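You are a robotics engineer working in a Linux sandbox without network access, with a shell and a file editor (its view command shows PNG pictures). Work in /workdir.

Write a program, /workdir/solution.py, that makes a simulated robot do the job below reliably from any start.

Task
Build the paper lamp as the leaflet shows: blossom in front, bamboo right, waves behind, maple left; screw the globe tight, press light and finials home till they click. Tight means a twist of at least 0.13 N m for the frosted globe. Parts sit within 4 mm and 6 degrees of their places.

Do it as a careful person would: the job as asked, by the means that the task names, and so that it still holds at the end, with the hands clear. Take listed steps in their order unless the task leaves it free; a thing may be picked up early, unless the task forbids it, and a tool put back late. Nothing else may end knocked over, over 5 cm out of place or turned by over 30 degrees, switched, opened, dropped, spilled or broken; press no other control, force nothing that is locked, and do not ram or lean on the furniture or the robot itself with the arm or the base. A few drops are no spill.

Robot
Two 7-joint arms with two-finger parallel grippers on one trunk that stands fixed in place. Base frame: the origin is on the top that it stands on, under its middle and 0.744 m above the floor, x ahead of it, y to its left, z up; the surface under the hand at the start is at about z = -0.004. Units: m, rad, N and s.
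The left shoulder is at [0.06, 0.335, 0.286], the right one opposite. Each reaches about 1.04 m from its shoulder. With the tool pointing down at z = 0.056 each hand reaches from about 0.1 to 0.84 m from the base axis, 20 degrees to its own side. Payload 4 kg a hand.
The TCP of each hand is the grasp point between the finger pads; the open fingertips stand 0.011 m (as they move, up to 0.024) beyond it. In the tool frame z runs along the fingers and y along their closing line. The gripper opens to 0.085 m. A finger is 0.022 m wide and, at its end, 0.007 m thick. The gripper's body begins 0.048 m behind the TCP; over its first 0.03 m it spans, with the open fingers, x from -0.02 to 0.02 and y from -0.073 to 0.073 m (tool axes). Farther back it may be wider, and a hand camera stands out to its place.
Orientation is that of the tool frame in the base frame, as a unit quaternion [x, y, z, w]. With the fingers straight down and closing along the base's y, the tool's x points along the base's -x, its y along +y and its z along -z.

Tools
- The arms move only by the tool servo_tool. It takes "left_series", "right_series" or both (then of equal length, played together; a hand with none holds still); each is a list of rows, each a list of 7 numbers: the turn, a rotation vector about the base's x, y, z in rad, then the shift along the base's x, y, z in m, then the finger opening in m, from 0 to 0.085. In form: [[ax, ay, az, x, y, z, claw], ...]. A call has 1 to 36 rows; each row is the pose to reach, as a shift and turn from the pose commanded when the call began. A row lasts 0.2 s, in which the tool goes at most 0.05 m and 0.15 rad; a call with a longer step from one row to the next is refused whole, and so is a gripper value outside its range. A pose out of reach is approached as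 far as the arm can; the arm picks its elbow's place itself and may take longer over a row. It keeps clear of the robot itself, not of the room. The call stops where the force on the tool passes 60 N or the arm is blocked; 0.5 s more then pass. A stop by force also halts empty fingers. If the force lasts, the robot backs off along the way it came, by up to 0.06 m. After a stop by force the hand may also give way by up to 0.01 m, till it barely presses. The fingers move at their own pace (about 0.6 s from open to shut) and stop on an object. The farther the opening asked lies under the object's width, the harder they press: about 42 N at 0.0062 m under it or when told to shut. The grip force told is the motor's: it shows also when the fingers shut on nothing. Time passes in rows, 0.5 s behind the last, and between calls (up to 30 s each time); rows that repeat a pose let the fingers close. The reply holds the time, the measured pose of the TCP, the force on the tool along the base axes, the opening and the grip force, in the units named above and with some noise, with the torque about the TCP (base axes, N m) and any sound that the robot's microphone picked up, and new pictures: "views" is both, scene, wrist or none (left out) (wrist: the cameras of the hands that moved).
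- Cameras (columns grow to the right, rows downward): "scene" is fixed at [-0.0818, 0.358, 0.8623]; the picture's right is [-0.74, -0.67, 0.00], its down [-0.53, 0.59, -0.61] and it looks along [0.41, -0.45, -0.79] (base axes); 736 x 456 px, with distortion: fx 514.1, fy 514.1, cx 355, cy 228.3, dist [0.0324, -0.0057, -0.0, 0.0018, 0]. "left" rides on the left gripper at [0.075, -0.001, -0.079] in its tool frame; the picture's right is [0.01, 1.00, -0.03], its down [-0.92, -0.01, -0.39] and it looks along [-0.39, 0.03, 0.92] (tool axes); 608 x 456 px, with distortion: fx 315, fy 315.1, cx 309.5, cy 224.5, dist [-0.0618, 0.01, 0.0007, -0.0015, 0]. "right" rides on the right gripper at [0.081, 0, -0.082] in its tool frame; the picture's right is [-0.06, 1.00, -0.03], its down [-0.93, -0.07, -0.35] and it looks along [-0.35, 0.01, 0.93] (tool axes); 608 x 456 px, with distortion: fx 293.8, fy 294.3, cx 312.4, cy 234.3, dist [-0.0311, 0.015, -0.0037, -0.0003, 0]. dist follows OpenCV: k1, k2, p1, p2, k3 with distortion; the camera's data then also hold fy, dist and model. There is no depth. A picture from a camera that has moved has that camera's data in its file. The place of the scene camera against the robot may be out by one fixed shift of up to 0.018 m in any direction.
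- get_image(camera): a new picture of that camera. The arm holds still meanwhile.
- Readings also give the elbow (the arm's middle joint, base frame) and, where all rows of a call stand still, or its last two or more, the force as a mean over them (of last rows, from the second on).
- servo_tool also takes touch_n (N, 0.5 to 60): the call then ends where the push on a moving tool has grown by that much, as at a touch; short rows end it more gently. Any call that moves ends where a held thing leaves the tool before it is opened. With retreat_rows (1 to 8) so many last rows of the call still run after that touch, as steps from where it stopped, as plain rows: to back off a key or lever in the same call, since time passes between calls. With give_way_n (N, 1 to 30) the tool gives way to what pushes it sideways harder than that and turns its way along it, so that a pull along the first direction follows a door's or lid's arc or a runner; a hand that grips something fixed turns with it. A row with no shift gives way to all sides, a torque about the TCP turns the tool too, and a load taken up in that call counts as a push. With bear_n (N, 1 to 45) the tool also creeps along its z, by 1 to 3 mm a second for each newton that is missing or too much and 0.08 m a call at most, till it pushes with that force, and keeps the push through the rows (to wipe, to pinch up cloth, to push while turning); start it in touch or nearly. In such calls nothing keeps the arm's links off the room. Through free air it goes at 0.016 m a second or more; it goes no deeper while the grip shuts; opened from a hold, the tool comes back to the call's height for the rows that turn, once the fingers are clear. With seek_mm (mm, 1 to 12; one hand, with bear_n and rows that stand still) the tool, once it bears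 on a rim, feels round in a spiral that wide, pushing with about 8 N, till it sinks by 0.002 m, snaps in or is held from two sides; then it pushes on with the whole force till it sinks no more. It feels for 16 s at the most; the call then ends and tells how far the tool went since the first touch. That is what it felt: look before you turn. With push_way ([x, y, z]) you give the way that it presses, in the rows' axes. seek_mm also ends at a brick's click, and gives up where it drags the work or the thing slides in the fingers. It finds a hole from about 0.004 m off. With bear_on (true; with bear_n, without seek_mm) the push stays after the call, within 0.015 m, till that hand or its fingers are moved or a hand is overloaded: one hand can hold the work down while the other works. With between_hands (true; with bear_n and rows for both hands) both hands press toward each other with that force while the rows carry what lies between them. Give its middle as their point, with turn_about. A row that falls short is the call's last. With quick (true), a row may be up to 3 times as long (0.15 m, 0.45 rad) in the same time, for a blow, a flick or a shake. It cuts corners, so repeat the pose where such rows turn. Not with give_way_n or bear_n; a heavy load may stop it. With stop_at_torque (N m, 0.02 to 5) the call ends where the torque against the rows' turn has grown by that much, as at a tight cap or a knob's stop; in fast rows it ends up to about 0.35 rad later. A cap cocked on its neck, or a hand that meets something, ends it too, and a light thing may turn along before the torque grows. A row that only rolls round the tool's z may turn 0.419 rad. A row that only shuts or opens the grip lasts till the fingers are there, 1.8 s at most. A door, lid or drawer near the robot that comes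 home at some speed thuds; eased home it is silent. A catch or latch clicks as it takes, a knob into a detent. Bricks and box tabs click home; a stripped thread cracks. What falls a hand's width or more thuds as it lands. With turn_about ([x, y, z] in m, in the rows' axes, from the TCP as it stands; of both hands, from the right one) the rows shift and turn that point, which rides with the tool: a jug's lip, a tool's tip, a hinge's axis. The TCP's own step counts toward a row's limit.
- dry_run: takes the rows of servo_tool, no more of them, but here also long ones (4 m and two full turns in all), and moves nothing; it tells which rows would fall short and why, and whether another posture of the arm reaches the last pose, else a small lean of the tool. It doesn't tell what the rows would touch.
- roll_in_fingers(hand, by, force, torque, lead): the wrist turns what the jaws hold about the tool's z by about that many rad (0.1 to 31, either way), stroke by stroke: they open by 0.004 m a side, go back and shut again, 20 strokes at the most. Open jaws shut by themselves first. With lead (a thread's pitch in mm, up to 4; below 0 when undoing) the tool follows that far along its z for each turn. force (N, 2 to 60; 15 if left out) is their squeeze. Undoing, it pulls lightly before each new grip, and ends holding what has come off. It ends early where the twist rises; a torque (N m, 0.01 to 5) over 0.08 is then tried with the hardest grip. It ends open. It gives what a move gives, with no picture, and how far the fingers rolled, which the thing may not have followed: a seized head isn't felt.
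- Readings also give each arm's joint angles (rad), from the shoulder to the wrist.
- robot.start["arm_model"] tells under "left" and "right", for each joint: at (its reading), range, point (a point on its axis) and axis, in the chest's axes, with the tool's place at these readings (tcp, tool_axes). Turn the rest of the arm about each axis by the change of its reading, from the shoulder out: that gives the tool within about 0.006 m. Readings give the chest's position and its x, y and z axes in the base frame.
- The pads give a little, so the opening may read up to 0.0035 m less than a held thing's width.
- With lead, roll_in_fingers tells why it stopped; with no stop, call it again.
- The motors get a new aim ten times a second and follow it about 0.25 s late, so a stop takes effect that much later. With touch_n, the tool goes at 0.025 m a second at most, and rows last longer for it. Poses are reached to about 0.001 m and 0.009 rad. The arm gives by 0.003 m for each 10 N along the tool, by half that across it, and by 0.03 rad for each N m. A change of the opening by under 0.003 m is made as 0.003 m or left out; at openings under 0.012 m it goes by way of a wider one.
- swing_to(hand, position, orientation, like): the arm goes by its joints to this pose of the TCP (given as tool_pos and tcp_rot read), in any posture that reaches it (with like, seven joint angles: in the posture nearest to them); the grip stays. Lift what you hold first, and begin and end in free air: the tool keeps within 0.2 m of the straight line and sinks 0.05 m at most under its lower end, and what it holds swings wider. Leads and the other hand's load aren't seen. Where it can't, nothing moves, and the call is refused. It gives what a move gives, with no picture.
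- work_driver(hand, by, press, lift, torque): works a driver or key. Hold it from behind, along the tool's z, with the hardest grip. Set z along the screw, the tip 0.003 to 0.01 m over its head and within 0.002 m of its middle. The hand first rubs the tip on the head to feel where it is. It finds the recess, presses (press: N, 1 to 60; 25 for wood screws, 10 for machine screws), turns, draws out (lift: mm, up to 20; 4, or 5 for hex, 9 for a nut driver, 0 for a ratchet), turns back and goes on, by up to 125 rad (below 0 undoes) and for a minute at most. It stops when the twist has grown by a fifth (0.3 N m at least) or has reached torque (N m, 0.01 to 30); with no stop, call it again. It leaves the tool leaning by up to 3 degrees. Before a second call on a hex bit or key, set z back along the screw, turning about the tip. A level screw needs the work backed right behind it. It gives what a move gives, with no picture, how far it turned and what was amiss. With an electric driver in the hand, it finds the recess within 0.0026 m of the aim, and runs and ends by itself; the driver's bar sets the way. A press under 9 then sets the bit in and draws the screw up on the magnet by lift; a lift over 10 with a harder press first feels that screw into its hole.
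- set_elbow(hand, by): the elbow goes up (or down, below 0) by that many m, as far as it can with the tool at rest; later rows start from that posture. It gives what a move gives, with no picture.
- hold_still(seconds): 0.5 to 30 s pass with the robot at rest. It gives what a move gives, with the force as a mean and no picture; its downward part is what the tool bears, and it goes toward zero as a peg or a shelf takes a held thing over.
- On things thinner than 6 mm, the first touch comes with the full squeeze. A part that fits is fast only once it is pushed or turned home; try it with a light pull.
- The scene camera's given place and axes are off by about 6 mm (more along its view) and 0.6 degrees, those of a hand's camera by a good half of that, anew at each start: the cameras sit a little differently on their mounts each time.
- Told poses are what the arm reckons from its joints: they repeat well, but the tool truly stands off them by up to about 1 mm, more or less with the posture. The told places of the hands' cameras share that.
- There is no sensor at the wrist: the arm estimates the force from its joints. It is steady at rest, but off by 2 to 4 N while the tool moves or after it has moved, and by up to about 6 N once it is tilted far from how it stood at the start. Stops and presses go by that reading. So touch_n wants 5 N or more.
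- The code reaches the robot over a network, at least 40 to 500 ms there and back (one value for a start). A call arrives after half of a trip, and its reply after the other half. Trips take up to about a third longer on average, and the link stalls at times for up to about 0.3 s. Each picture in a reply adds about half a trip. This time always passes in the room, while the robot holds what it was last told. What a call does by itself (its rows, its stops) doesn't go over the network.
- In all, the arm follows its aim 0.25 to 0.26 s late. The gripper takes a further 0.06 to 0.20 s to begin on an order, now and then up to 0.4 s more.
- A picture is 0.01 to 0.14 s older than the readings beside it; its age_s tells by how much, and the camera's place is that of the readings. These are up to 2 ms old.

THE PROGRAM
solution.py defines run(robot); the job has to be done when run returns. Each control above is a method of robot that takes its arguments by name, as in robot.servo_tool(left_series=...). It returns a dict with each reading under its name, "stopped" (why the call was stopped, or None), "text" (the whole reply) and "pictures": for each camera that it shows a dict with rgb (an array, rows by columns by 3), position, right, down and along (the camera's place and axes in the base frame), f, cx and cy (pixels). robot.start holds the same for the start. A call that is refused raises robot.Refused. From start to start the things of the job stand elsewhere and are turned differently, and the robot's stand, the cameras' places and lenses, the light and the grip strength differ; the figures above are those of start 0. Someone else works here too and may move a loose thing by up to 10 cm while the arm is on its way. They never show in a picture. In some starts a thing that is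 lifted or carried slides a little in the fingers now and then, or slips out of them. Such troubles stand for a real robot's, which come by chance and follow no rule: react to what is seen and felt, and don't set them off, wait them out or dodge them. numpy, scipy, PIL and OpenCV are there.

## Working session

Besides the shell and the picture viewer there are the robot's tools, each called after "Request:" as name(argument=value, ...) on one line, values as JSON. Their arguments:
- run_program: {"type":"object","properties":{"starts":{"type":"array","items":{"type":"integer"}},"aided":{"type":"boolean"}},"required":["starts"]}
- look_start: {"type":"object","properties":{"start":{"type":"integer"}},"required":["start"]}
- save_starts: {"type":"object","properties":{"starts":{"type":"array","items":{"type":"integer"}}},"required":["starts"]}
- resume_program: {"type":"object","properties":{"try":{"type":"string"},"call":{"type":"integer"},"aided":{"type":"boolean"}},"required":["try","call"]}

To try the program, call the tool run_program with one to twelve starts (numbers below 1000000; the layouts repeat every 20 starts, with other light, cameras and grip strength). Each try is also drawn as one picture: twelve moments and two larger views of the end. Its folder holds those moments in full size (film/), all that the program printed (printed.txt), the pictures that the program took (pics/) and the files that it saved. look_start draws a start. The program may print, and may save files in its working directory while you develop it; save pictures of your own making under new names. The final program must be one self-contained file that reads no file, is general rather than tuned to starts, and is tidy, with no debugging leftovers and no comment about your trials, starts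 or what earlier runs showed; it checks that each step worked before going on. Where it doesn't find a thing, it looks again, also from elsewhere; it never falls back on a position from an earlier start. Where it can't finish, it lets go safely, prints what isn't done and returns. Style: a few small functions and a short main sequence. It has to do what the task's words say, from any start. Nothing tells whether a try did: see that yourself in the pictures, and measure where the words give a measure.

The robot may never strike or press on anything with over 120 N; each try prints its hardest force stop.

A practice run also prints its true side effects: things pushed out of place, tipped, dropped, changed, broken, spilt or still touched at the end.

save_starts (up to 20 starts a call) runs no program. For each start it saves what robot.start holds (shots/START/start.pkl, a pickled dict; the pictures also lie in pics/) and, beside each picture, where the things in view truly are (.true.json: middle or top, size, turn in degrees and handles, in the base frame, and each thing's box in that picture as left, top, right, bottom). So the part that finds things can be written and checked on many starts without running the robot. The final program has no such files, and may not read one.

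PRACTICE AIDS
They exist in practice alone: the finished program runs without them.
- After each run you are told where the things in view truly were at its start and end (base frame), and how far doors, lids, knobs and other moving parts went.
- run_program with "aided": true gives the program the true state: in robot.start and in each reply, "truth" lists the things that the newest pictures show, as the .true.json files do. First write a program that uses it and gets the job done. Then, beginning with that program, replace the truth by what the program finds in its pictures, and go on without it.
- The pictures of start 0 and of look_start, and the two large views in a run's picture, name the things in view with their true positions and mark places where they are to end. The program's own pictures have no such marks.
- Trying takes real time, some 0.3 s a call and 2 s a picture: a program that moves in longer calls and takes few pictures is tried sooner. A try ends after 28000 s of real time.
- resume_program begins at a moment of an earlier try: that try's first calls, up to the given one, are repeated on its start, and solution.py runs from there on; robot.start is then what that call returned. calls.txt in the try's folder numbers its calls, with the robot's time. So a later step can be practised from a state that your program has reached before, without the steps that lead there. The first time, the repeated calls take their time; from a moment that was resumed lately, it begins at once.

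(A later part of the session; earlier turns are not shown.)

```bash
cd /workdir && cat dev/d_arm.py dev/e_bench.py
```

```text
# ---------------------------------------------------------------- the arms

def line(start, goal, step=0.04, long_way=False):
    """Poses along the straight way from start to goal."""
    (yaw0, lean0), (yaw1, lean1) = yaw_and_lean(start.R), yaw_and_lean(goal.R)
    spin = wrap(yaw1 - yaw0)
    spin -= long_way * np.copysign(2 * np.pi, spin)
    n = int(max(length(goal.p - start.p), (abs(spin) + length(lean1 - lean0)) * min(0.28, 30 * step)) / step) + 1
    return [Pose(start.p + (goal.p - start.p) * f, down(yaw0 + spin * f, lean0 + (lean1 - lean0) * f))
            for f in np.arange(1, n + 1) / n]


def at_least(pose, height):
    return pose + UP * max(0, height - pose.p[2])


class Arm:
    """One arm with its hand and camera; load is the part that it holds, posed in the tool's frame."""

    def __init__(self, robot, side):
        self.robot, self.side, self.sign = robot, side, 1 if side == "left" else -1
        self.model = {key: np.array(value) for key, value in robot.start["arm_model"][side].items()}
        self.chest = np.array(robot.start["chest position"])
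        self.shoulder = self.chest + self.model["point"][1]
        self.opening, self.load, self.source, self.wood, self.clicked = OPEN, None, None, None, False
        self.read(robot.start)
        picture = robot.start["pictures"][side]
        axes = Rotation.from_matrix(np.transpose([picture[axis] for axis in ("right", "down", "along")]))
        self.mount = self.tool.inv @ Pose(picture["position"], axes.as_matrix())

    def read(self, reply):
        position, turned_by, self.q, self.moment, self.width = (
            np.array(reply[f"{self.side}_{key}"]) for key in ("tool_pos", "tcp_rot", "joint angles", "moment", "grip_width"))
        self.force = np.array(reply[f"{self.side}_ft_force"])  #dbg
        self.tool, self.reply = Pose(position, Rotation.from_quat(turned_by).as_matrix()), reply
        dbg_read(self)  #dbg
        self.clicked |= "snap" in reply["text"] or "click" in reply["text"]
        if self.load and (self.width < 0.5 * self.load.kind.width or "left the tool" in reply["text"]):
            kind, point, self.load = self.load.kind, self.tool(self.load.middle), None
            raise Lost(f"the {kind.name} slipped out of the fingers", kind, point)
        return reply["stopped"]

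    def call(self, control, **arguments):
        return self.read(getattr(self.robot, control)(hand=self.side, **arguments))

    def look(self):
        return View(self, self.robot.get_image(camera=self.side)["pictures"][self.side])

    def reckon(self, q):
        """The tool's pose at joint angles q, and how it changes with them."""
        m, R, t, points, axes = self.model, np.eye(3), self.chest, [], []
        for step, point, axis in zip(turn(m["axis"] * (q - m["at"])[:, None]), m["point"], m["axis"]):
            points.append(R @ point + t)
            axes.append(R @ axis)
            R = R @ step
            t = points[-1] - R @ point
        tool = Pose(R @ m["tcp"] + t, R @ m["tool_axes"].T)
        return tool, np.hstack([np.cross(axes, tool.p - points), axes]).T

    def nearer(self, q, goal, free=1):
        """Joint angles one least step nearer to the goal, and how far off it q is."""
        tool, J = self.reckon(q)
        miss, J = np.r_[goal.p - tool.p, rotvec(goal.R @ tool.R.T)], J * free
        step = J.T @ np.linalg.solve(J @ J.T + 1e-5 * np.eye(6), miss)
        return q + step * 0.4 / max(0.4, np.abs(step).max()), length(miss)

    def allows(self, q, margin):
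        return np.all((q > self.model["range"][:, 0] + margin) & (q < self.model["range"][:, 1] - margin))

    def posture(self, goal, margin=0.05):
        """Joint angles for a tool pose with the elbow up, or None where the arm can't take it."""
        m = self.model
        upper, fore, hand = length(np.diff([*m["point"][[1, 3, 5]], m["tcp"]], axis=0))
        to = goal(-UP * hand) - self.shoulder
        bend = np.arccos(np.clip((to @ to - upper**2 - fore**2) / (2 * upper * fore), -1, 1))
        if not 0.4 < bend < m["range"][3, 1]:
            return None
        lift = np.arccos(unit(to)[2]) - np.arctan2(fore * np.sin(bend), upper + fore * np.cos(bend))
        q = vec(np.arctan2(to[1], to[0]) * m["axis"][0, 2], lift, 0, bend, 0, np.pi - lift - bend, 0)
        q[6] = wrap(yaw_and_lean(goal.R)[0] - yaw_and_lean(self.reckon(q)[0].R)[0]) * np.sign(m["axis"][6, 2])
        for _ in range(14):
            q, miss = self.nearer(q, goal, vec(1, 1, 0, 1, 1, 1, 1))
            if miss < 1e-3:
                return wrap(q) if self.allows(wrap(q), margin) else None
        return None

    def strain(self, q, poses):
        """How far the elbow would hang aside after these poses; endless where the arm would leave its range."""
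        for pose in poses:
            q, miss = self.nearer(self.nearer(q, pose)[0], pose)
            if miss > 0.03 or not self.allows(q, 0.03):
                return np.inf
        return abs(q[2] * np.sin(q[1]))

    def rows(self, rows, **options):
        series = [[*map(float, row), float(self.opening)] for row in rows]
        return self.read(self.robot.servo_tool(**{self.side + "_series": series}, **options))

    def play(self, poses, **options):
        """Goes through the poses; tells why it stopped short, if it did."""
        for i in range(0, len(poses), 36):
            stopped = self.rows([np.r_[rotvec(p.R @ self.tool.R.T), p.p - self.tool.p] for p in poses[i:i + 36]], **options)
            if stopped:
                return stopped
        return None

    def move(self, goal, step=0.04, **options):
        return self.play(line(self.tool, goal, step) + [goal], **options)

    def fingers(self, opening):
        self.opening = opening
        self.rows(np.zeros((2, 6)))

    def rise(self, height):
        if self.tool.p[2] < height - 0.003:
            self.move(at_least(self.tool, height))

    def travel(self, goal, height, opening=None):
        """Up to a height, across while the fingers take their opening, and straight down to the goal."""
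        self.rise(height)
        over, self.opening = at_least(goal, height), opening or self.opening
        ways = (line(self.tool, over, long_way=long_way) + line(over, goal) for long_way in (False, True))
        way = next((way for way in ways if self.strain(self.q, way) < 0.25), None)
        if way is None:
            self.move(self.tool + UP * 0.05)
            if not (self.swing(over + UP * 0.05) or self.swing(over)):
                self.detour(over)
            way = line(self.tool, over) + line(over, goal)
        self.play(way + [goal])
        if length(self.tool.p - goal.p) > 0.008 or length(rotvec(self.tool.R.T @ goal.R)) > 0.05:
            raise Mishap(f"the {self.side} hand did not get where it should")

    def swing(self, goal):
        """Tries to go to the goal by the joints, ending with the elbow up."""
        q, quaternion = self.posture(goal), Rotation.from_matrix(goal.R).as_quat()
        if q is None:
            return False
        try:
            log("swing", self.q, q)  #dbg
            self.call("swing_to", position=goal.p.tolist(), orientation=quaternion.tolist(), like=q.tolist())
        except self.robot.Refused:
            log("REFUSED")  #dbg
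            return False
        return True

    def detour(self, goal):
        """Goes to a roomy place and there takes a posture from which the straight way leads to the goal."""
        hubs = [Pose(self.shoulder + (0.33, -0.18 * self.sign, 0.15), down(yaw)) for yaw in np.arange(0, 6.28, 0.4)]
        hubs = [hub for hub in hubs if self.posture(hub) is not None]

        def effort(q, poses):
            return min(self.strain(q, poses), 9) + 0.02 * len(poses)

        self.move(min(hubs, key=lambda hub: effort(self.q, line(self.tool, hub))))
        self.swing(min(hubs, key=lambda hub: effort(self.posture(hub), line(hub, goal))))

    def over(self, point, bearing, height, offset=(0, 0)):
        """An upright tool pose with the point at an offset; at bearing 0 the camera is toward the shoulder."""
        x, y, _ = point - self.shoulder
        return Pose((*point[:2], height), down(np.arctan2(y, x) + self.sign * bearing)) @ Pose(-vec(*offset, 0))


# ---------------------------------------------------------------- what is where

INKS = {"blossom": -18, "bamboo": 125, "waves": -118, "maple": 13}


def cells(points):
    """Rows and columns of points in the maps of the bench."""
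    i, j = np.moveaxis((points[..., :2] / CELL + (100.5, 400.5)).astype(int), -1, 0)
    return i.clip(0, 500), j.clip(0, 800)


def footprint(corners):
    return cv2.convexHull(np.int32(np.transpose(cells(corners)[::-1])))


class Bench:
    """The arms, the loose parts and the lamp as far as it is built."""

    def __init__(self, robot):
        self.arms = [Arm(robot, "left"), Arm(robot, "right")]
        self.loose, self.built, self.holders, self.parked, self.failed_at = [], {}, [], [], []
        self.base = self.scale = self.kinds = None
        self.grid = ground((0.3, 0), (0.5, 0.8), CELL, 0)
        self.grain = np.zeros((*self.grid.shape[:2], 2), np.float32)
        self.area = np.zeros(self.grid.shape[:2], np.uint8)

    def others(self, *parts):
        return [p for p in [self.base, *self.built.values(), *self.loose] if p not in parts]

    def mm(self, *v):
        return vec(*v) * self.scale / 1000

    def clear_height(self, arm):
        """The TCP's height at which the hand and its load pass over everything."""
        top = max([0.19] + [part.pose(2 * part.kind.middle)[2] for part in self.built.values()])
        return top + 0.045 + (arm.load.kind.grip[2] if arm.load else 0)

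    def park(self, arm):
        if arm not in self.parked:
            arm.travel(Pose((0.28, 0.56 * arm.sign, 0.38), down(1.5 * arm.sign)), 0.34)
            self.parked.append(arm)

    def clear_hands(self):
        for arm in self.arms:
            self.park(arm)

    def travel(self, arm, goal, opening=None):
        for other in self.arms:
            if other is not arm:
                self.park(other)
        self.parked = [other for other in self.parked if other is not arm]
        arm.travel(goal, self.clear_height(arm), opening)

    def look_round(self, arm, point, height, stands):
        """Views of a point from stands, each a bearing and an offset."""
        return self.look_from(arm, [arm.over(point, bearing, height, offset) for bearing, *offset in stands], OPEN)

    def find_base(self, arm):
        """Finds the lamp base and calibrates the arm's camera on it."""
        for bearing, y in ((0.7, 0.05), (2.5, -0.1), (4.5, 0.2)):
            views = self.look_round(arm, vec(0.3, y * arm.sign, 0), 0.4, [(bearing, 0, 0)])
            match, pose, scale = spot_base(views[0])
            if match < 0.6:
                continue
            stands = [(0.8, 0.04, 0.12), (2.3, 0.04, -0.12), (3.9, 0.04, 0.12), (5.4, 0.04, -0.12)]
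            views += self.look_round(arm, pose.p, 0.25, stands)
            told = arm.mount
            mount_from_pads(arm, views)
            pose, scale, quality = calibrate(arm, views, pose, scale)
            log("base", arm.side, match, pose.p, scale, quality)  #dbg
            if quality > 0.8:
                ring = pose(np.array(circle(0.033, 0.03)) * scale)
                arm.wood = np.median(hue(np.concatenate([view.colours(ring)[view.shows(ring)] for view in views])), 0)
                self.scale = self.scale or scale
                self.kinds = self.kinds or kit_kinds(scale)
                self.base = Part(self.kinds["base"], pose)
                return views
            arm.mount = told
        raise Mishap("the lamp base was not found")

    def floor(self, middle, half):
        return ground(middle, half, CELL, self.base.pose.p[2] + TRAY)

    def side_of(self, arm):
        return self.base.pose.p + (0.04, 0.23 * arm.sign, 0)

    def survey(self):
        """Looks over both sides of the base and notes the parts there, and where the top is plain."""
        for arm in self.arms:
            arm.rise(0.38)
        for arm, names in zip(self.arms[::-1], (("panel", "slat"), ("post", "frame", "globe", "light", "finial"))):
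            views = self.find_base(arm)
            views += self.look_round(arm, self.side_of(arm), 0.28, [(5.2, -0.02, 0), (3.1, -0.02, 0), (1.0, -0.02, 0)])
            for name in names:
                for _ in range(self.kinds[name].count):
                    self.notice(find(self.kinds[name], views, self.floor(self.side_of(arm), (0.28, 0.27)), self.others()), views)
            for view in views:
                self.note_grain(view)
        cv2.fillConvexPoly(self.area, footprint(np.concatenate([part.corners for part in self.others()])), 1)
        self.holders = [Part(self.kinds["holder"], part.pose) for part in self.loose if part.kind.name == "post"]
        np.savez_compressed("maps.npz", grain=self.grain.astype(np.float16), area=self.area)  #dbg

    def notice(self, part, views):
        log("notice", part.kind.name, part.middle, part.upright, part.score, dbg_err(part))  #dbg
        if part.score > 0.17:
            part.ink = ink(part, views, self.others())
            self.loose.append(part)

    def note_grain(self, view):
        """Adds up how sharp the edges are that a view shows on the top: rims, holders and foreign things."""
        clear = view.clear.copy()
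        for part in self.others():
            for corners in part.shape.corners:
                view.paint(clear, part.pose(corners), 0)
        clear = cv2.erode(clear, np.ones((7, 7)))
        sharp = np.minimum(cv2.morphologyEx(np.log(view.image[..., 1]), cv2.MORPH_GRADIENT, np.ones((3, 3))), 0.6)
        self.grain += sample(np.dstack([sharp * clear, clear]), view.project(self.grid + UP * (self.base.pose.p[2] + 2 * TRAY)))

    def heights(self, *left_out):
        """Maps of the heights that a hand must keep above, and of those that it had better keep above."""
        table = self.base.pose.p[2]
        hard = np.full(self.area.shape, table, np.float32)
        solids = [part.pose(corners) for part in self.others(*left_out) + self.holders for corners in part.shape.corners]
        for corners in sorted(solids, key=lambda c: c[:, 2].max()):
            cv2.fillConvexPoly(hard, footprint(corners), corners[:, 2].max())
        rough = self.grain[..., 0] > 0.22 * (self.grain[..., 1] + 0.1)
        abroad = cv2.distanceTransform(1 - self.area, cv2.DIST_L2, 5) * CELL
        soft = np.maximum(hard, table + np.maximum(0.02 * rough, np.clip(2.5 * (abroad - 0.05), 0, 0.27)))
        return hard, cv2.dilate(soft, np.ones((7, 7)))

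    def free_spots(self, soft, room):
        """Places on the top with this much free room round them, the roomiest first."""
        free = cv2.distanceTransform(np.uint8(soft < self.base.pose.p[2] + 0.01), cv2.DIST_L2, 5) * CELL
        spots = []
        while free.max() > room and len(spots) < 10:
            spots.append(self.grid[np.unravel_index(free.argmax(), free.shape)])
            free[length(self.grid - spots[-1]) < 0.05] = 0
        return [spot + UP * (self.base.pose.p[2] + TRAY) for spot in spots]

    def refit(self, part, views):
        """The part where the views show it: as before, or else close by."""
        others = self.others(part)
        floor = ground(part.middle, [0.005 + part.shape.size[0]] * 2, CELL, part.corners[:, 2].min())
        floors = () if part.kind.period else (-TRAY, TRAY)
        same = polish(settle(part, views, others), views, others, floors)
        near = find(part.kind, views, floor, others, floors)
        log("refit", part.kind.name, same.score, (same.middle - part.middle) * 1000, near.score, (near.middle - part.middle) * 1000, near.upright, dbg_err(same))  #dbg
        return near if near.score > 1.15 * same.score else same

    def check_lamp(self, views):
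        """Corrects where the base is, with all that is built on it."""
        riders = [part for part in self.built.values() if part.kind.name == "frame"]
        seen = fit(self.base, views, (0.002, 0.002, 0.0001, 0, 0, 0.03), self.others(), riders=riders)
        log("  base", seen.score, (seen.pose.p - self.base.pose.p) * 1000, dbg_err(seen))  #dbg
        if seen.score > 0.25:
            for part in self.built.values():
                part.pose = seen.pose @ self.base.pose.inv @ part.pose
            self.base.pose = seen.pose

    def look_from(self, arm, poses, opening=None):
        """Views from those of the poses that the arm can take high enough up."""
        views = []
        for pose in (at_least(pose, self.clear_height(arm)) for pose in poses):
            if arm.posture(pose) is not None:
                self.travel(arm, pose, opening)
                views.append(arm.look())
        return views

    def search(self, kind, near):
        """Looks for one more part of a kind: near a point first, then over both sides of the base."""
        own = min(self.arms, key=lambda arm: length(near - arm.shoulder))
        places = [(own, near, 0.16)] + [(arm, self.side_of(arm), 0.3) for arm in sorted(self.arms, key=lambda a: a is not own)]
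        found = []
        for arm, point, half in places:
            views = self.look_round(arm, point, half, [(bearing, 0, 0) for bearing in (0.8, 2.4, 3.9, 5.5)])
            if views:
                found.append((find(kind, views, self.floor(point, (half, half)), self.others()), views))
                if found[-1][0].score > 0.3:
                    break
        part, views = max(found, key=lambda f: f[0].score)
        part.just_seen = True
        self.notice(part, views)


# ---------------------------------------------------------------- choosing a grip

@functools.cache
def hand_points(opening, width):
    """Points on the hand and wrist, with a margin, while it closes from an opening to a width."""
    gap, tip = 500 * opening, 1000 * fingertip(width)
    boxes = [((-12, 12), (500 * width + 3, gap + 8), (tip - 6, tip)), ((-12, 12), (gap, gap + 15), (tip - 42, tip - 5)),
             ((-17, 17), (gap, gap + 36), (tip - 58, tip - 39)), ((-19, 19), (gap, gap * 0.6 + 53), (-60, tip - 56)),
             ((-19, 19), (40, gap * 0.3 + 64), (-100, -46)), ((-23, 23), (0, 45), (-100, -46)), ((-40, 40), (0, 27), (-200, -100)), ((-27, 27), (0, 41), (-200, -100)),
             ((-59, -35), (0, 20), (-124, -81)), ((40, 105), (0, 25), (-125, -78)), ((35, 85), (0, 50), (-175, -138)),
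             ((-50, 50), (0, 50), (-360, -200))]
    points = []
    for box in boxes:
        step = 3 if box[2][1] > 0 else 5 if box[2][1] > -150 else 12
        lattice = np.stack(np.meshgrid(*(np.linspace(a, b, int((b - a) / step) + 2) for a, b in box)), -1).reshape(-1, 3)
        points.append(lattice[np.isclose(lattice[:, :, None], box).any((1, 2)) & (lattice[:, 1] >= 0)])
    points = np.concatenate(points) / 1000
    return np.float32(np.r_[points, points * (1, -1, 1)])


SLACK = 0.012
MOST_LEAN = {"light": 0.3, "globe": 0.05, "post": 0.3, "slat": 0.15, "panel": 0.3, "frame": 0.3, "finial": 0.3}
Grip = collections.namedtuple("Grip", "tool width cost")
Plan = collections.namedtuple("Plan", "cost arm grip start end", defaults=[np.inf] + [None] * 4)


def grips(kind):
    """Tool poses in a part's frame: across it at many angles, and a round part also end to end."""
    offsets = (0, -0.03, 0.03) if kind.name == "slat" else (0,)
    for angle, depth, offset in itertools.product(np.radians(np.arange(-105, 106, 7.5)), kind.depths, offsets):
        tool = Pose(kind.grip + X * offset, down(0, Y * angle)) @ Pose(UP * (depth - fingertip(kind.width)))
        yield Grip(tool, kind.width, 400 * (kind.depths[0] - depth) + 100 * abs(offset))
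    if not kind.period:
        width = kind.shape.size[2]
        yield Grip(Pose(kind.middle, down(0, X * np.pi / 2)) @ Pose(UP * (0.007 - fingertip(width))), width, 6)


def crowding(tool, width, maps, floor):
    """How badly the hand would fit in at this pose."""
    points = tool(hand_points(width + SLACK, width))
    at, z = cells(points), points[:, 2]
    hits = np.sum(z < np.maximum(maps[0][at], floor))
    return np.cbrt(np.sum(z < maps[1][at])) + (25 + hits) * (hits > 0)


def best_hold(bench, arm, kind, poses, grip, maps, most_lean=1.1):
    """The least cost of a grip on a part in any of these poses, and that pose."""
    options, height = [], bench.clear_height(arm) + kind.grip[2]
    for pose in poses:
        tool = pose @ grip.tool
        lean, roll = np.arccos(np.clip(-tool.R[2, 2], -1, 1)), abs(tool.R[2, 1])
        if lean < most_lean and roll < 0.3:
            floor = pose(np.concatenate(kind.shape.corners))[:, 2].min() + 0.0003
            alike = vec(*(tool.R[:, 1] @ old.R[:, 1] for old in bench.failed_at if length((old.p - tool.p)[:2]) < 0.02))
            awkward = 4 * lean + 8 * roll + 5 * np.sum(alike > 0.7) + 3 * np.sum(alike < -0.7)
            options.append((crowding(tool, grip.width, maps, floor) + awkward, pose, tool))
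    for cost, pose, tool in sorted(options, key=lambda option: option[0]):
        if cost < 150 and all(arm.posture(p, 0.08) is not None for p in (tool, at_least(tool, height))):
            return cost, pose
    return np.inf, None


def spins(pose, step):
    return [pose @ Pose(R=turn(UP * yaw)) for yaw in np.arange(0, 6.28, step or np.pi / 12)]


def plan(bench, part, targets, maps, most_lean=1.1):
    """The cheapest way to carry a part to one of the target poses in one grip."""
    kind, pose, starts, best = part.kind, part.pose, [], Plan()
    if not kind.period and not part.upright:
        pose = pose @ Pose(R=turn(UP * np.arctan2(pose.R[2, 1], pose.R[2, 0])))
    for arm, grip in itertools.product(bench.arms, grips(kind)):
        if max(-target.R[2] @ grip.tool.R[:, 2] for target in targets) > np.cos(most_lean):
            cost, start = best_hold(bench, arm, kind, spins(pose, kind.period), grip, maps)
            starts.append(Plan(cost + grip.cost + 4 * length(part.middle - arm.shoulder), arm, grip, start))
    for way in sorted(starts, key=lambda way: way.cost):
        if way.cost < best.cost:
            more, end = best_hold(bench, way.arm, kind, targets, way.grip, maps, most_lean)
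            if way.cost + more < best.cost:
                best = way._replace(cost=way.cost + more, end=end)
    return best


def plan_next(bench, part, goal):
    """The next carry: straight to the goal, or else to a free spot where the part can be gripped anew."""
    kind, maps = part.kind, bench.heights(part)
    ways = [plan(bench, part, spins(goal, kind.period), maps, MOST_LEAN[kind.name])]
    standing = [pose for spot in bench.free_spots(maps[1], kind.shape.size[0] / 2) for pose in spins(Pose(spot), np.pi / 8)]
    if ways[0].cost > 20 and standing:
        way = plan(bench, part, standing, maps)
        ways.append(way._replace(cost=way.cost + 5))
        if way.cost > 30 and not part.upright:
            lying = [pose @ Pose((-kind.middle[2], 0, kind.width / 2), LYING) for pose in standing]
            slant = min(grips(kind), key=lambda grip: abs(grip.tool.R[0, 2] - 0.5) + abs(grip.tool.R[2, 2] + 0.87) - 1e-3 * grip.cost)
            more, target = min((best_hold(bench, arm, kind, lying, slant, maps) for arm in bench.arms), key=lambda hold: hold[0])
            if target is not None:
                way = plan(bench, part, spins(target, np.pi / 2), maps)
                ways.append(way._replace(cost=way.cost + more + 15))
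    return min(ways, key=lambda way: way.cost)
```

```bash
cd /workdir && cat dev/f_steps.py; cat dev/x_dbg.py; cat dev/h.py
```

```text
# ---------------------------------------------------------------- taking and putting

TIGHT = 0.19


def held(arm):
    return arm.tool @ arm.load.pose


def carry(arm, pose, step=0.04, **options):
    return arm.move(pose @ arm.load.pose.inv, step, **options)


def check_load(arm, views):
    shift = slide(arm.load, views)
    log("  load", arm.load.kind.name, shift * 1000, dbg_err(Part(arm.load.kind, held(arm))))  #dbg
    if length(shift) > 0.0018:
        arm.load.pose += shift


def confirm(bench, part, views):
    """The pose of a loose part in the views; where it is gone or lies differently, the step has to begin anew."""
    seen = bench.refit(part, views)
    newest = fit(seen, views[-1:], (0.002, 0.002, 0.001, 0, 0, 0.05), bench.others(part))
    if seen.score < 0.2 or newest.score < 0.11:
        if part.just_seen:
            return part.pose
        bench.loose.remove(part)
        raise Lost(f"the {part.kind.name} was not where it had been", part.kind, part.middle)
    if length(seen.pose.R[:, 2] - part.pose.R[:, 2]) > 0.4 or length((seen.middle - part.middle)[:2]) > 0.008:
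        part.pose = seen.pose
        raise Mishap(f"the {part.kind.name} lies differently")
    return min(spins(seen.pose, part.kind.period or 0.01), key=lambda pose: np.abs(pose.R - part.pose.R).sum())


def take(bench, part, way):
    """Grips a loose part as planned, checking on it on the way down, and lifts it."""
    arm, grip, part.pose = way.arm, way.grip, way.start
    stands = [part.pose @ grip.tool @ Pose((0, side, -0.12)) for side in (-0.05, 0.05)]
    views = bench.look_from(arm, sorted(stands, key=lambda stand: length(stand.p - arm.tool.p)), OPEN)
    if len(views) < 2:
        views += bench.look_from(arm, [part.pose @ grip.tool], OPEN)
    confirm(bench, part, views)
    bench.travel(arm, part.pose @ grip.tool + UP * 0.04, grip.width + SLACK)
    part.pose = confirm(bench, part, views + [arm.look()])
    tool = part.pose @ grip.tool
    arm.move(tool + UP * 0.035)
    bench.loose.remove(part)
    if arm.move(tool, 0.004, touch_n=8):
        if arm.tool.p[2] > tool.p[2] + 0.005:
            raise Lost(f"the fingers met something beside the {part.kind.name}", part.kind, part.middle)
        arm.move(arm.tool + UP * 0.002)
    seat = arm.tool.inv(tool.p) * (1, 0, 1)
    # A post's first grip may wedge it in its holder; letting go once frees it.
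    for opening in (0, grip.width + 0.006, 0) if part.kind.name == "post" else (0,):
        arm.fingers(opening)
    if abs(arm.width - grip.width) > 0.003:
        arm.fingers(grip.width + SLACK)
        raise Lost(f"the fingers missed the {part.kind.name}", part.kind, part.middle)
    arm.load, arm.source = Part(part.kind, grip.tool.inv + seat), part
    arm.move(arm.tool + UP * 0.025, 0.008)
    arm.rise(bench.clear_height(arm))


def let_go(bench, arm):
    """Opens the fingers and lifts the hand clear; gives the pose in which the part was left."""
    pose, arm.load = held(arm), None
    arm.fingers(arm.width + SLACK)
    arm.move(arm.tool + UP * 0.03, 0.01)
    arm.rise(bench.clear_height(arm))
    return pose


def set_down(bench, arm, pose):
    bench.travel(arm, pose @ arm.load.pose.inv + UP * 0.025)
    check_load(arm, [arm.look()])
    carry(arm, pose + UP * -0.015, 0.002, touch_n=6)
    arm.source.pose, arm.source.just_seen = let_go(bench, arm), False
    bench.loose.append(arm.source)


def fetch(bench, parts, goal):
    """Takes the handiest of the parts in a grip that suits the goal; gives the arm and the goal as that grip turns it."""
    way, part = min(((plan_next(bench, part, goal), part) for part in parts), key=lambda choice: choice[0].cost)
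    for _ in range(4):
        if way.arm is None:
            break
        log("PLAN", part.kind.name, part.middle, way.cost, way.arm.side, way.grip.tool.R[:, 2], way.grip.cost, "->", way.end.p)  #dbg
        take(bench, part, way)
        if np.allclose(way.end.p, goal.p):
            return way.arm, goal.inv @ way.end
        set_down(bench, way.arm, way.end)
        way = plan_next(bench, part, goal)
    raise Mishap(f"no hand can get at the {part.kind.name}")


def sight(bench, arm, entry):
    """Brings the load to just over its entry (a pose on the base), with two looks at it and at the lamp."""
    tool = bench.base.pose @ entry @ arm.load.pose.inv + UP * 0.08
    views = bench.look_from(arm, [tool + -0.035 * unit(tool.R[:, 0] * (1, 1, 0))]) or bench.look_from(arm, [tool])
    bench.check_lamp(views)
    bench.travel(arm, bench.base.pose @ entry @ arm.load.pose.inv + UP * 0.022)
    views.append(arm.look())
    bench.check_lamp(views)
    check_load(arm, views)
    arm.clicked = False
    return views


def pin(bench, views, corner):
    """Where the foot of a post's pin is."""
    post = bench.built["post", corner]
    part = Part(bench.kinds["pin"], post.pose @ Pose(bench.mm(0, 0, 152)))
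    seen = fit(part, views, (0.002, 0.002, 0.0005, 0, 0, 0), bench.others(post), (8, 4, 2, 1.5))
    log("  pin", corner, seen.score, (seen.pose.p - part.pose.p) * 1000)  #dbg
    return (seen if seen.score > 0.2 else part).pose.p


def short_of(arm, goal):
    return held(arm).p[2] - goal.p[2]


def sink(arm, goal, depth):
    """Lowers the load into a fit that is so deep, feeling round for the way in where it lands on the rim."""
    carry(arm, goal + UP * (depth + 0.008), 0.01)
    carry(arm, goal + UP * (depth - 0.007), 0.002, touch_n=6)
    rim = max(depth, short_of(arm, goal))
    for width in (4, 7, None):
        log("  sink", (held(arm).p - goal.p - UP * depth) * 1000)  #dbg
        if short_of(arm, goal) < rim - 0.0035:
            return
        if width:
            arm.rows(np.zeros((2, 6)), bear_n=10, seek_mm=width, push_way=[0, 0, -1])
    raise Mishap(f"the {arm.load.kind.name} did not go in")


def lower(arm, goal, leeway):
    """Straight down till the load bears, which it should within a leeway of the goal."""
    arm.move(arm.tool + UP * (-short_of(arm, goal) - 0.008), 0.004, touch_n=10)
    log("  lower", (held(arm).p - goal.p) * 1000)  #dbg
    if not -0.005 < short_of(arm, goal) < leeway:
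        raise Mishap(f"the {arm.load.kind.name} did not bear where it should")


def press_home(arm):
    """Presses down till it clicks."""
    for force in (25, 35, 45, 45):
        if not arm.clicked:
            arm.rows(np.zeros((6, 6)), bear_n=force, push_way=[0, 0, -1])
            log("  press", force, arm.tool.p * 1000, arm.force)  #dbg
    if not arm.clicked:
        raise Mishap(f"the {arm.load.kind.name} did not click home")


def put_light(bench, arm, place, slot):
    sight(bench, arm, place + bench.mm(0, 0, 20))
    sink(arm, bench.base.pose @ place, 0.02 * bench.scale)
    lower(arm, bench.base.pose @ place, 0.012)
    press_home(arm)


def twist(arm, force):
    """Turns the load a little while pressing on it; gives the twist that it took, felt as the fingers let go."""
    arm.fingers(0)
    arm.rows([(0, 0, -0.03 * max(0, i), 0, 0, 0) for i in range(-6, 9)], bear_n=force, push_way=[0, 0, -1])
    moment = arm.moment[2]
    arm.fingers(arm.width + SLACK)
    log("  twist", force, moment - arm.moment[2])  #dbg
    return moment - arm.moment[2]


def put_globe(bench, arm, place, slot):
    """Screws the globe on; pressing keeps the light from turning along in its seat."""
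    sight(bench, arm, place + bench.mm(0, 0, 11))
    sink(arm, bench.base.pose @ place, 0.0115 * bench.scale)
    stopped = arm.call("roll_in_fingers", by=15, lead=1.5, torque=0.18)
    for _ in range(3):
        if not stopped:
            arm.call("roll_in_fingers", by=8, lead=1.5, torque=0.18)
        if any(twist(arm, force) > TIGHT for force in (8, 22, 36)):
            log("  globe", (held(arm).p - (bench.base.pose @ place).p) * 1000)  #dbg
            return
        stopped = None
    let_go(bench, arm)
    raise Mishap("the globe did not come tight")


def put_post(bench, arm, place, slot):
    sight(bench, arm, place + bench.mm(0, 0, 20))
    sink(arm, bench.base.pose @ place, 0.02 * bench.scale)
    lower(arm, bench.base.pose @ place, 0.004)


def put_board(bench, arm, place, slot):
    """Slides a slat or panel down its grooves; one corner goes in first, which gives the other more room."""
    top = bench.mm(162)[0] - place.p[2]
    views = sight(bench, arm, place + UP * (top + 0.005))
    ends = sorted(range(4), key=lambda i: length(bench.built["post", i].pose.p - bench.base.pose(place.p)))[:2]
    near, far = sorted((pin(bench, views, i) for i in ends), key=lambda p: length(p - views[-1].camera.p))
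    along = unit((near - far) * (1, 1, 0))
    R = bench.base.pose.R @ place.R
    R = turn(arc(R[:, 0] * np.sign(R[:, 0] @ along), along)) @ R
    half = arm.load.shape.size[0] / 2
    corner = Pose(near - along * (0.05 * bench.scale - half))
    tilted = corner @ Pose(R=turn(np.cross(UP, along) * 0.09)) @ Pose(-along * half, R)
    level = corner @ Pose(-along * half, R)
    carry(arm, tilted + (UP * 0.004 - along * 0.0013), 0.01)
    path = [tilted + (UP * -0.005 - along * 0.0013), tilted + (UP * -0.005 + along * 0.0015),
            level + (UP * -0.005 + along * 0.0015), level + UP * -0.006, level + UP * -0.02]
    tools = [arm.tool] + [pose @ arm.load.pose.inv for pose in path]
    stopped = arm.play([pose for a, b in zip(tools, tools[1:]) for pose in line(a, b, 0.0015)], touch_n=7)
    log("  board", stopped, (held(arm).p - level.p) * 1000)  #dbg
    if stopped:
        raise Mishap(f"the {arm.load.kind.name} caught on a post")
    depth = min(top + 0.002, arm.tool.p[2] - held(arm).p[2] + 0.076 - 0.02 * bench.scale)
    carry(arm, level + UP * -depth, 0.005, touch_n=12)
    log("  board", depth, (held(arm).p - level.p) * 1000)  #dbg
    if arm.load.kind.name == "panel":
        lower(arm, bench.base.pose @ place, 0.004)


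def put_frame(bench, arm, place, slot):
    views = sight(bench, arm, place + bench.mm(0, 0, 20))
    pins = bench.base.pose.inv([pin(bench, views[:1], i) for i in range(4)])
    yaw = np.mean([a * p[1] - b * p[0] for (a, b), p in zip(CORNERS, pins)]) / (0.1 * bench.scale)
    goal = bench.base.pose @ Pose(pins.mean(0), turn(UP * yaw) @ place.R)
    sink(arm, goal, 0.02 * bench.scale)
    lower(arm, goal, 0.007)


def put_finial(bench, arm, place, slot):
    views = sight(bench, arm, place + bench.mm(0, 0, 12))
    goal = Pose(pin(bench, views, slot) + bench.mm(0, 0, 9), bench.base.pose.R @ place.R)
    sink(arm, goal, 0.011 * bench.scale)
    lower(arm, goal, 0.009)
    press_home(arm)
    log("  finial", (held(arm).p - goal.p) * 1000)  #dbg


def leaflet():
    """The steps in their order: part, slot, place on the base (mm, and quarter turns), and how it is put there."""
    sides = {"blossom": (-50, 0, 1), "bamboo": (0, -50, 0), "waves": (50, 0, 1), "maple": (0, 50, 0)}
    yield "light", 0, (0, 0, 10, 0), put_light
    yield "globe", 0, (0, 0, 56, 0), put_globe
    yield from (("post", i, (50 * a, 50 * b, 10, 0), put_post) for i, (a, b) in enumerate(CORNERS))
    for name, z in (("slat", 30), ("panel", 62)):
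        yield from ((name, side, (x, y, z, quarters), put_board) for side, (x, y, quarters) in sides.items())
    yield "frame", 0, (0, 0, 163.3, 1), put_frame
    yield from (("finial", i, (50 * a, 50 * b, 171, 0), put_finial) for i, (a, b) in enumerate(CORNERS))


def panels_with(bench, picture):
    """The loose panel, if any, that gets this picture when all are matched to the pictures by their inks."""
    panels = [part for part in bench.loose if part.kind.name == "panel"]
    names = [name for name in INKS if ("panel", name) not in bench.built]

    def mismatch(order):
        return sum(wrap(INKS[name] - np.degrees(np.arctan2(*panel.ink[::-1])), 360)**2 for name, panel in zip(order, panels))

    order = min(itertools.permutations(names), key=mismatch)
    return [panel for name, panel in zip(order, panels) if name == picture]


def inspect(bench, arm, part):
    """Whether a look from aside shows the part in its place."""
    inward = (bench.base.pose.p - part.pose.p) @ arm.tool.R[:, 1]
    views = [arm.look()] + bench.look_from(arm, [arm.tool @ Pose(Y * np.copysign(0.08, inward))])
    bench.check_lamp(views)
    dbg_built(bench, views, part)  #dbg


def build(bench, name, slot, where, put):
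    kind, place = bench.kinds[name], Pose(bench.mm(*where[:3]), turn(UP * where[3] * np.pi / 2))
    parts = panels_with(bench, slot) if name == "panel" else [part for part in bench.loose if part.kind is kind]
    if not parts:
        raise Lost(f"the {name} was not found", kind, bench.base.pose.p)
    arm, spin = fetch(bench, parts, bench.base.pose @ place + UP * (0.07 if name == "slat" else 0.004))
    for tries_left in (3, 2, 1, 0):
        try:
            put(bench, arm, place @ Pose(R=spin.R), slot)
            break
        except Mishap as trouble:
            log("RETRY", trouble)  #dbg
            if not (arm.load and tries_left):
                raise
    let_go(bench, arm)
    bench.built[name, slot] = Part(kind, bench.base.pose @ place)
    inspect(bench, arm, bench.built[name, slot])


def put_back(bench):
    for arm in bench.arms:
        if arm.load:
            set_down(bench, arm, arm.source.pose)


def do_step(bench, step):
    """Does a step of the leaflet, beginning anew after each mishap."""
    trouble, bench.failed_at = None, []
    for _ in range(6):
        try:
            log("STEP", step[:2])  #dbg
            put_back(bench)
            if isinstance(trouble, Lost):
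                bench.search(trouble.kind, trouble.point)
            return build(bench, *step)
        except Mishap as mishap:
            log("MISHAP", mishap)  #dbg
            dbg_slip(bench, mishap)  #dbg
            trouble = mishap
            bench.failed_at += [arm.tool for arm in bench.arms]
    raise trouble


def run(robot):
    bench, steps = Bench(robot), list(leaflet())
    try:
        dbg_resume(bench, steps)  #dbg
        bench.survey()
        while steps:
            dbg_state(bench, steps)  #dbg
            do_step(bench, steps[0])
            steps.pop(0)
    except (Mishap, robot.Refused) as trouble:
        print(f"Stopped: {trouble}. Not done:", ", ".join(f"{name} ({slot})" for name, slot, *_ in steps))
    for finish in (put_back, Bench.clear_hands):
        try:
            finish(bench)
        except (Mishap, robot.Refused) as trouble:
            print(f"While clearing up: {trouble}.")


import pickle, time
cv2.setNumThreads(1)
np.set_printoptions(precision=3, suppress=True, linewidth=200)
DBG = dict(time=0, truth=[], n=0, bench=None)
def _f(a):
    if isinstance(a, (float, np.floating)): return f"{a:.3f}"
    if isinstance(a, np.ndarray): return "[" + " ".join(f"{x:.3f}" if np.abs(a).max() < 0.7 else f"{x:.1f}" for x in a.ravel()) + "]"
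    return str(a)
def log(*a):
    with open("log.txt", "a") as f: print(f"{DBG['time']:.0f} #{DBG['n']}", *map(_f, a), file=f)
def dbg_read(arm):
    r = arm.reply; DBG["time"] = r["time"]
    extra = [l for l in r["text"].split("\n") if not l.startswith(("left", "right", "chest", "time"))]
    if extra and r["time"] > 0: log("   >", arm.side[0], arm.tool.p, "F", arm.force, "|".join(extra)[:260])
def dbg_err(part):
    T = [t for t in DBG["truth"] if part.kind.name in t["name"]]
    if not T: return "-"
    t = min(T, key=lambda t: length(part.middle - t["centre"]))
    return "err" + _f((part.middle - t["centre"]) * 1000) + (f" tilt{t['tilt']}" if t["tilt"] else "")
def _look(self):
    r = self.robot.get_image(camera=self.side); pic = r["pictures"][self.side]
    DBG["truth"] = r.get("truth") or []; DBG["n"] += 1; B = DBG["bench"]
    P = lambda p: (p.kind.name, p.pose.p, p.pose.R)
    jpg = cv2.imencode(".jpg", pic["rgb"][..., ::-1], [cv2.IMWRITE_JPEG_QUALITY, 97, cv2.IMWRITE_JPEG_SAMPLING_FACTOR, cv2.IMWRITE_JPEG_SAMPLING_FACTOR_444])[1]
    pickle.dump(dict(pic=dict(pic, rgb=None), jpg=jpg, p=self.tool.p, R=self.tool.R, w=self.width, q=self.q, truth=DBG["truth"], side=self.side,
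                     mount=(self.mount.p, self.mount.R), wood=self.wood, scale=B.scale, load=self.load and P(self.load),
                     parts=[P(p) for p in B.others() if p], nbuilt=len(B.built)), open(f"v{DBG['n']}.pkl", "wb"))
    return View(self, pic)
Arm.look = _look
_init = Bench.__init__
def _binit(self, robot): _init(self, robot); DBG["bench"] = self
Bench.__init__ = _binit
def dbg_others(bench, views):
    out = []
    for p in bench.loose:
        o = bench.others(p)
        if views[0].shows(p.pose(p.shape.points[::7]), o).mean() > 0.8: out.append(f"{p.kind.name[:3]}{settle(p, views, o).score / p.score:.1f}")
    log("  others", *out)
def dbg_built(bench, arm, part):
    v = arm.look(); s = fit(part, [v], (0.002, 0.002, 0.002, 0.01, 0.01, 0.01), bench.others(part))
    log("BUILT", part.kind.name, s.score, (s.middle - part.middle) * 1000, dbg_err(part), "cpu", time.process_time())
def dbg_load(arm, views):
    b = arm.load; vs = [v.from_tool() for v in views]
    n = fit(b, vs, (0.0003, 0.0003, 0.0003, 0.001, 0.001, 0.001), reaches=(3, 2))
    s = fit(b, vs, (0.002, 0.0005, 0.002, 0.005, 0.05, 0.005), reaches=(10, 6, 3, 2))
    log("  load", b.kind.name, n.score, s.score, (s.pose.p - b.pose.p) * 1000, rotvec(s.pose.R @ b.pose.R.T)[1], dbg_err(Part(b.kind, held(arm))), "w", float(arm.width))
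def dbg_twist(arm):
    arm.fingers(0); arm.rows([[0, 0, -0.03 * i, 0, 0, 0] for i in range(1, 5)]); a = arm.reply[arm.side + "_moment"][2]
    arm.fingers(arm.width + 0.012); return a - arm.reply[arm.side + "_moment"][2]
def dbg_end(bench):
    for arm in bench.arms:
        if arm not in bench.parked:
            arm.look(); log("END", [(t["name"][-5:], t["centre"], t["tilt"]) for t in DBG["truth"] if t["tilt"] > 4])
def dbg_built(bench, views, part):
    o = bench.others(part)
    s = [fit(Part(part.kind, part.pose + UP * z), views, (0.0005, 0.0005, 0.0005, 0.002, 0.002, 0.002), o, (3, 2)) for z in (0, 0.004, 0.008, 0.02)]
    log("BUILT", part.kind.name, np.array([x.score for x in s]), (s[0].middle - part.middle) * 1000, dbg_err(part), "cpu", time.process_time())
class Quit(Mishap): pass
def dbg_slip(bench, m):
    if "slipped" in str(m): dbg_end(bench)
class Counting:
    def __init__(s, r): s.r = r
    def __getattr__(s, k):
        if k not in ("start", "Refused"): DBG["calls"] = DBG.get("calls", 0) + 1
        return getattr(s.r, k)
def dbg_state(bench, steps):
    P = lambda p: (p.kind.name, p.pose.p, p.pose.R, p.score, getattr(p, "ink", None))
    log("STATE", len(steps), "call", DBG["calls"])
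    pickle.dump(dict(steps=len(steps), scale=bench.scale, base=P(bench.base), loose=[P(p) for p in bench.loose], built={k: P(p) for k, p in bench.built.items()}, holders=[P(p) for p in bench.holders], calls=DBG["calls"], n=DBG["n"],
                     arms=[(a.mount.p, a.mount.R, a.wood, a.opening, a in bench.parked) for a in bench.arms]), open(f"state{len(steps)}.pkl", "wb"))
RESUME = None
def dbg_resume(bench, steps):
    if not RESUME: return
    import base64, io
    d = pickle.loads(base64.b64decode(RESUME[0])); m = np.load(io.BytesIO(base64.b64decode(RESUME[1]))); open("maps.npz", "wb").write(base64.b64decode(RESUME[1]))
    bench.scale = d["scale"]; bench.kinds = K = kit_kinds(bench.scale); bench.grain = m["grain"].astype(np.float32); bench.area = m["area"]; DBG["calls"] = d["calls"]; DBG["n"] = d["n"]
    def mk(p):
        q = Part(K[p[0]], Pose(p[1], p[2]), p[3]); q.ink = p[4]; return q
    bench.base = mk(d["base"]); bench.holders = [mk(p) for p in d.get("holders", [])]; bench.loose = [mk(p) for p in d["loose"]]; bench.built = {k: mk(p) for k, p in d["built"].items()}
    for a, (p, R, wood, opening, parked) in zip(bench.arms, d["arms"]):
        a.mount, a.wood, a.opening = Pose(p, R), wood, opening
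        if parked: bench.parked.append(a)
    del steps[:len(steps) - d["steps"]]; bench.survey = lambda: None
_run = run
def run(robot): _run(Counting(robot))
# offline harness
import sys,pickle,glob,os,time
sys.path.insert(0,'/workdir/dev')
for _f in sorted(glob.glob('/workdir/dev/[a-g]_*.py')): exec(compile(open(_f).read(),_f,'exec'))
from mont import mont
np.set_printoptions(precision=2, suppress=True, linewidth=200)
class FakeArm: mount=None; load=None
def load_view(arm,f):
    d=pickle.load(open(f,'rb')); pic=d['pic']; arm.tool=Pose(d['p'],d['R']); arm.width=d['w']
    cam=Pose(pic['position'],Rotation.from_matrix(np.array([pic['right'],pic['down'],pic['along']]).T).as_matrix())
    if arm.mount is None: arm.mount=arm.tool.inv@cam
    v=View(arm,pic); v.truth=d['truth']; v.name=f; v.told=arm.tool.inv@cam; return v
def tr(v,n): return [t for t in v.truth if n in t['name']]
def calibrated(d,side,redo=False):
    arm=FakeArm(); c=f'{d}/{side}_cal.cache'
    if os.path.exists(c) and not redo:
        m,b,s,q=pickle.load(open(c,'rb')); arm.mount=Pose(*m); return arm,Pose(*b),s,q
    vs=[load_view(arm,f) for f in sorted(glob.glob(f'{d}/{side}cal*.pkl')+glob.glob(f'{d}/{side}over.pkl'))]
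    t=tr(vs[-1],'lamp base')[0]; mount_from_pads(arm,vs)
    b,s,q=calibrate(arm,vs,Pose([*t['centre'][:2],-0.004],turn(UP*wrap(np.radians(t['yaw']+2),np.pi/2))),t['size'][0]/.138*1.02)
    pickle.dump(((arm.mount.p,arm.mount.R),(b.p,b.R),s,q),open(c,'wb')); return arm,b,s,q
def overlay(v,items,centre=None,size=0.08,out=400):
    if centre is None: z=1; o=np.zeros(2); im=v.lens['rgb'][...,::-1]
    else:
        h=size/2*v.lens['f']/v.camera.inv(centre)[2]; o=v.project(centre)-h; z=out/2/h
        im=cv2.warpAffine(v.lens['rgb'][...,::-1].copy(),np.c_[np.eye(2)*z,-o*z],(out,out),flags=cv2.INTER_CUBIC)
    im=(255*(im/255.)**.7).astype(np.uint8).copy()
    for sh,pose,*col in items:
        P,_=sh.outline(pose.inv(v.camera.p)); outer=np.ones(len(P),bool)
        if len(P) and hasattr(v,'parts') and not col: P=P[v.shows(pose(P),[q for q in v.parts if q.pose is not pose])]
        for u,k in zip((v.project(pose(P))-o)*z,outer): cv2.circle(im,(int(u[0]*8),int(u[1]*8)),8 if centre is not None else 4,col[0] if col else (0,255,0) if k else (255,255,0),-1,cv2.LINE_AA,3)
    return im
SETS=sorted(glob.glob('/workdir/runs/003*')+glob.glob('/workdir/runs/007*'))
def backproject(v,uv,z):
    P=vec(0.3,0,z); L=v.lens; d=v.camera.R@vec((uv[0]-L['cx'])/L['f'],(uv[1]-L['cy'])/L['f'],1); P=v.camera.p+d*(z-v.camera.p[2])/d[2]
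    for _ in range(5):
        u=v.project(P); J=np.c_[v.project(P+X*1e-4)-u,v.project(P+Y*1e-4)-u]/1e-4; P[:2]+=np.linalg.solve(J,np.array(uv)-u)
    return P
def all_views(d,side):
    arm,b,s,q=calibrated(d,side)
    return arm,b,s,{os.path.basename(f)[1:-4]:load_view(arm,f) for f in sorted(glob.glob(f'{d}/{side}*.pkl'))}
def true_parts(views):
    out=[]
    for v in views:
        for t in v.truth:
            k=[k for k in('base','light','globe','finial','post','slat','panel','frame') if k in t['name']]
            if k and not any(o[0]==k[0] and length(vec(*o[2]['centre'])-t['centre'])<0.005 for o in out):
                out.append((k[0],Pose([*t['centre'][:2],t['foot_top_z'][0]],turn(UP*np.radians(t['yaw']))),t))
    return out
def set_wood(arm,views,b,s):
    P=b(np.array(circle(33,30,n=24))*s/1000); arm.wood=np.median(hue(np.concatenate([v.colours(P)[v.shows(P)] for v in views])),0)
_K={}
def lv(run,n):
    d=pickle.load(open(f'/workdir/runs/{run}/v{n}.pkl','rb')); arm=FakeArm(); arm.tool=Pose(d['p'],d['R']); arm.width=d['w']; arm.mount=Pose(*d['mount']); arm.wood=d['wood']; arm.side=d['side']
    K=None
    if d['scale']: K=_K.get(d['scale']) or _K.setdefault(d['scale'],kit_kinds(d['scale']))
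    mk=lambda p: Part(K[p[0]],Pose(p[1],p[2]))
    arm.load=d['load'] and mk(d['load'])
    v=View(arm,dict(d['pic'],rgb=cv2.imdecode(d['jpg'],1)[...,::-1].copy())); v.truth=d['truth']; v.parts=[mk(p) for p in d['parts']]; v.nbuilt=d['nbuilt']; v.K=K; v.d=d
    return v
def dbg_read(a): pass
def log(*a): pass
class Rb: start=pickle.load(open('/workdir/shots/0/start.pkl','rb'))
def bench_at(run,n):
    B=Bench(Rb); v=lv(run,n); B.base=v.parts[0]; B.scale=v.d['scale']; B.kinds=v.K
    B.built={(p.kind.name,i):p for i,p in enumerate(v.parts[1:1+v.nbuilt])}; B.loose=v.parts[1+v.nbuilt:]; B.area[:]=1
    f=f'/workdir/runs/{run}/maps.npz'
    if os.path.exists(f): m=np.load(f); B.grain=m['grain'].astype(np.float32); B.area=m['area']
    return B,v
def dbg_err(p): return ''
```

```bash
cd /workdir && for s in 213 214 219; do echo == $s; dev/lg 021/$s | grep -n -B12 -A6 -m1 'did not get' | cut -c1-330; done
```

```text
== 213
319-1314 #152   pin 2 .100 [3.9 -.6 -.1]
320-1318 #152   sink [.4 .2 -6.9]
321-1320 #152    > l [.202 .100 .204] F [1.4 1.7 .3] heard: snap|TOUCH
322-1320 #152   lower [-.065 -.610 -.437]
323-1320 #152   finial [-.065 -.610 -.437]
324-1327 #154   base .277 [-.2 .7 .1] err[-.5 .7 1.2]
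325-1327 #154 BUILT finial [.357 .240 .157 .116] [.361 -.691 .107] - cpu 52.575
326-1327 #154 STATE 1 call 597
327-1327 #154 STEP ('finial', 3)
328-1327 #154 PLAN finial [.162 .312 .009] 10.160 right [.0 .0 -1.0] .000 -> [.220 .205 .181]
329-1331 #154 swing [.8 -.3 -.1 1.9 .1 1.5 -1.0] [-.8 .0 .0 1.5 -.0 1.7 2.5]
330-1345 #154 swing [.5 -.0 1.2 1.5 .0 1.7 2.4] [1.3 1.0 .0 .4 .0 1.7 .2]
331:1356 #155 MISHAP the right hand did not get where it should
332-1356 #155 STEP ('finial', 3)
333-1356 #155 PLAN finial [.162 .312 .009] 10.160 right [.0 .0 -1.0] .000 -> [.220 .205 .181]
334-1359 #156 MISHAP the right hand did not get where it should
335-1359 #156 STEP ('finial', 3)
336-1359 #156 PLAN finial [.162 .312 .009] 10.160 right [.0 .0 -1.0] .000 -> [.220 .205 .181]
337-1363 #157 MISHAP the right hand did not get where it should
== 214
324-1166 #159   load finial [-1.0 .0 1.0] -
325-1166 #159   pin 2 .328 [-.677 -.227 -.005]
326-1170 #159   sink [-.1 -.1 -7.7]
327-1171 #159    > l [.277 -.022 .190] F [-.7 2.4 .7] heard: snap|TOUCH
328-1171 #159   lower [.5 -.4 .7]
329-1171 #159   finial [.5 -.4 .7]
330-1176 #161   base .374 [-.234 -.211 -.045] err[.0 1.0 .5]
331-1176 #161 BUILT finial [.322 .185 .115 .063] [.074 .003 .023] - cpu 56.106
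332-1176 #161 STATE 1 call 621
333-1176 #161 STEP ('finial', 3)
334-1176 #161 PLAN finial [.174 .359 .009] 11.775 right [-.1 .0 -1.0] .000 -> [.259 .075 .165]
335-1184 #161 swing [.4 -.0 1.2 1.5 .0 1.7 2.4] [1.3 .9 .0 .6 -.0 1.5 .2]
336:1193 #162 MISHAP the right hand did not get where it should
337-1193 #162 STEP ('finial', 3)
338-1193 #162 PLAN finial [.174 .359 .009] 11.775 right [-.1 .0 -1.0] .000 -> [.259 .075 .165]
339-1196 #163 MISHAP the right hand did not get where it should
340-1196 #163 STEP ('finial', 3)
341-1196 #163 PLAN finial [.174 .359 .009] 11.775 right [-.1 .0 -1.0] .000 -> [.259 .075 .165]
342-1198 #164 MISHAP the right hand did not get where it should
== 219
40-169 #25    > l [.290 -.029 .057] F [-.3 -1.4 -.1] TOUCH
41-169 #25   lower [.3 .0 4.5]
42-171 #25   press 25 [290.4 -29.0 55.5] [-3.7 4.3 24.8]
43-173 #25    > l [.290 -.029 .051] F [-3.5 7.5 34.1] heard: snap
44-173 #25   press 35 [290.3 -28.8 50.8] [-3.5 7.5 34.1]
45-179 #27   base .776 [.081 .125 -.044] err[-.1 -.8 1.6]
46-179 #27 BUILT light [.569 .464 .335 .317] [.002 -.084 -.308] err[-.1 -.8 .7] cpu 17.957
47-179 #27 STATE 18 call 88
48-179 #27 STEP ('globe', 0)
49-179 #27 PLAN globe [.285 .151 .016] 41.373 right [.0 1.0 -.0] 6 -> [.467 .099 .016]
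50-183 #27 swing [1.0 .1 -.0 1.5 .0 1.6 -1.4] [-.8 .0 .0 1.5 .0 1.7 2.5]
51-198 #27 swing [.4 -.0 1.2 1.5 .0 1.7 2.4] [1.6 .6 .0 1.3 .5 1.6 -2.1]
52:214 #28 MISHAP the right hand did not get where it should
53-214 #28 STEP ('globe', 0)
54-214 #28 PLAN globe [.285 .151 .016] 41.373 right [.0 1.0 -.0] 6 -> [.467 .099 .016]
55-216 #28 MISHAP the right hand did not get where it should
56-216 #28 STEP ('globe', 0)
57-216 #28 PLAN globe [.285 .151 .016] 41.373 right [.0 1.0 -.0] 6 -> [.467 .099 .016]
58-217 #28 MISHAP the right hand did not get where it should
```

```bash
cd /workdir && ls runs/021_start213 | grep -v pkl | head -20; tail -40 runs/021_start213/calls.txt | cut -c1-400
```

```text
calls.txt
film
film.png
log.txt
maps.npz
pics
printed.txt
solution.py
586 1311.6 s get_image
587 1313.5 s servo_tool
588 1313.8 s get_image
589 1315.6 s servo_tool
590 1318.3 s servo_tool
591 1320.1 s servo_tool
592 1321.5 s servo_tool
593 1323.4 s servo_tool
594 1324.7 s servo_tool
595 1325.0 s get_image
596 1327.0 s servo_tool
597 1327.4 s get_image
598 1329.6 s servo_tool
599 1331.0 s servo_tool
600 1342.0 s swing_to
601 1343.7 s servo_tool
602 1345.2 s servo_tool
603 1352.6 s swing_to
604 1354.0 s servo_tool
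605 1354.4 s get_image
606 1355.6 s servo_tool
607 1357.5 s servo_tool
608 1357.9 s get_image
609 1359.1 s servo_tool
610 1361.0 s servo_tool
611 1361.3 s get_image
612 1362.6 s servo_tool
613 1364.5 s servo_tool
614 1364.8 s get_image
615 1366.0 s servo_tool
616 1367.9 s servo_tool
617 1368.3 s get_image
618 1369.5 s servo_tool
619 1371.4 s servo_tool
620 1371.8 s get_image
621 1373.0 s servo_tool
622 1380.6 s servo_tool
623 1382.5 s servo_tool
624 1391.9 s swing_to
625 1393.5 s servo_tool
```

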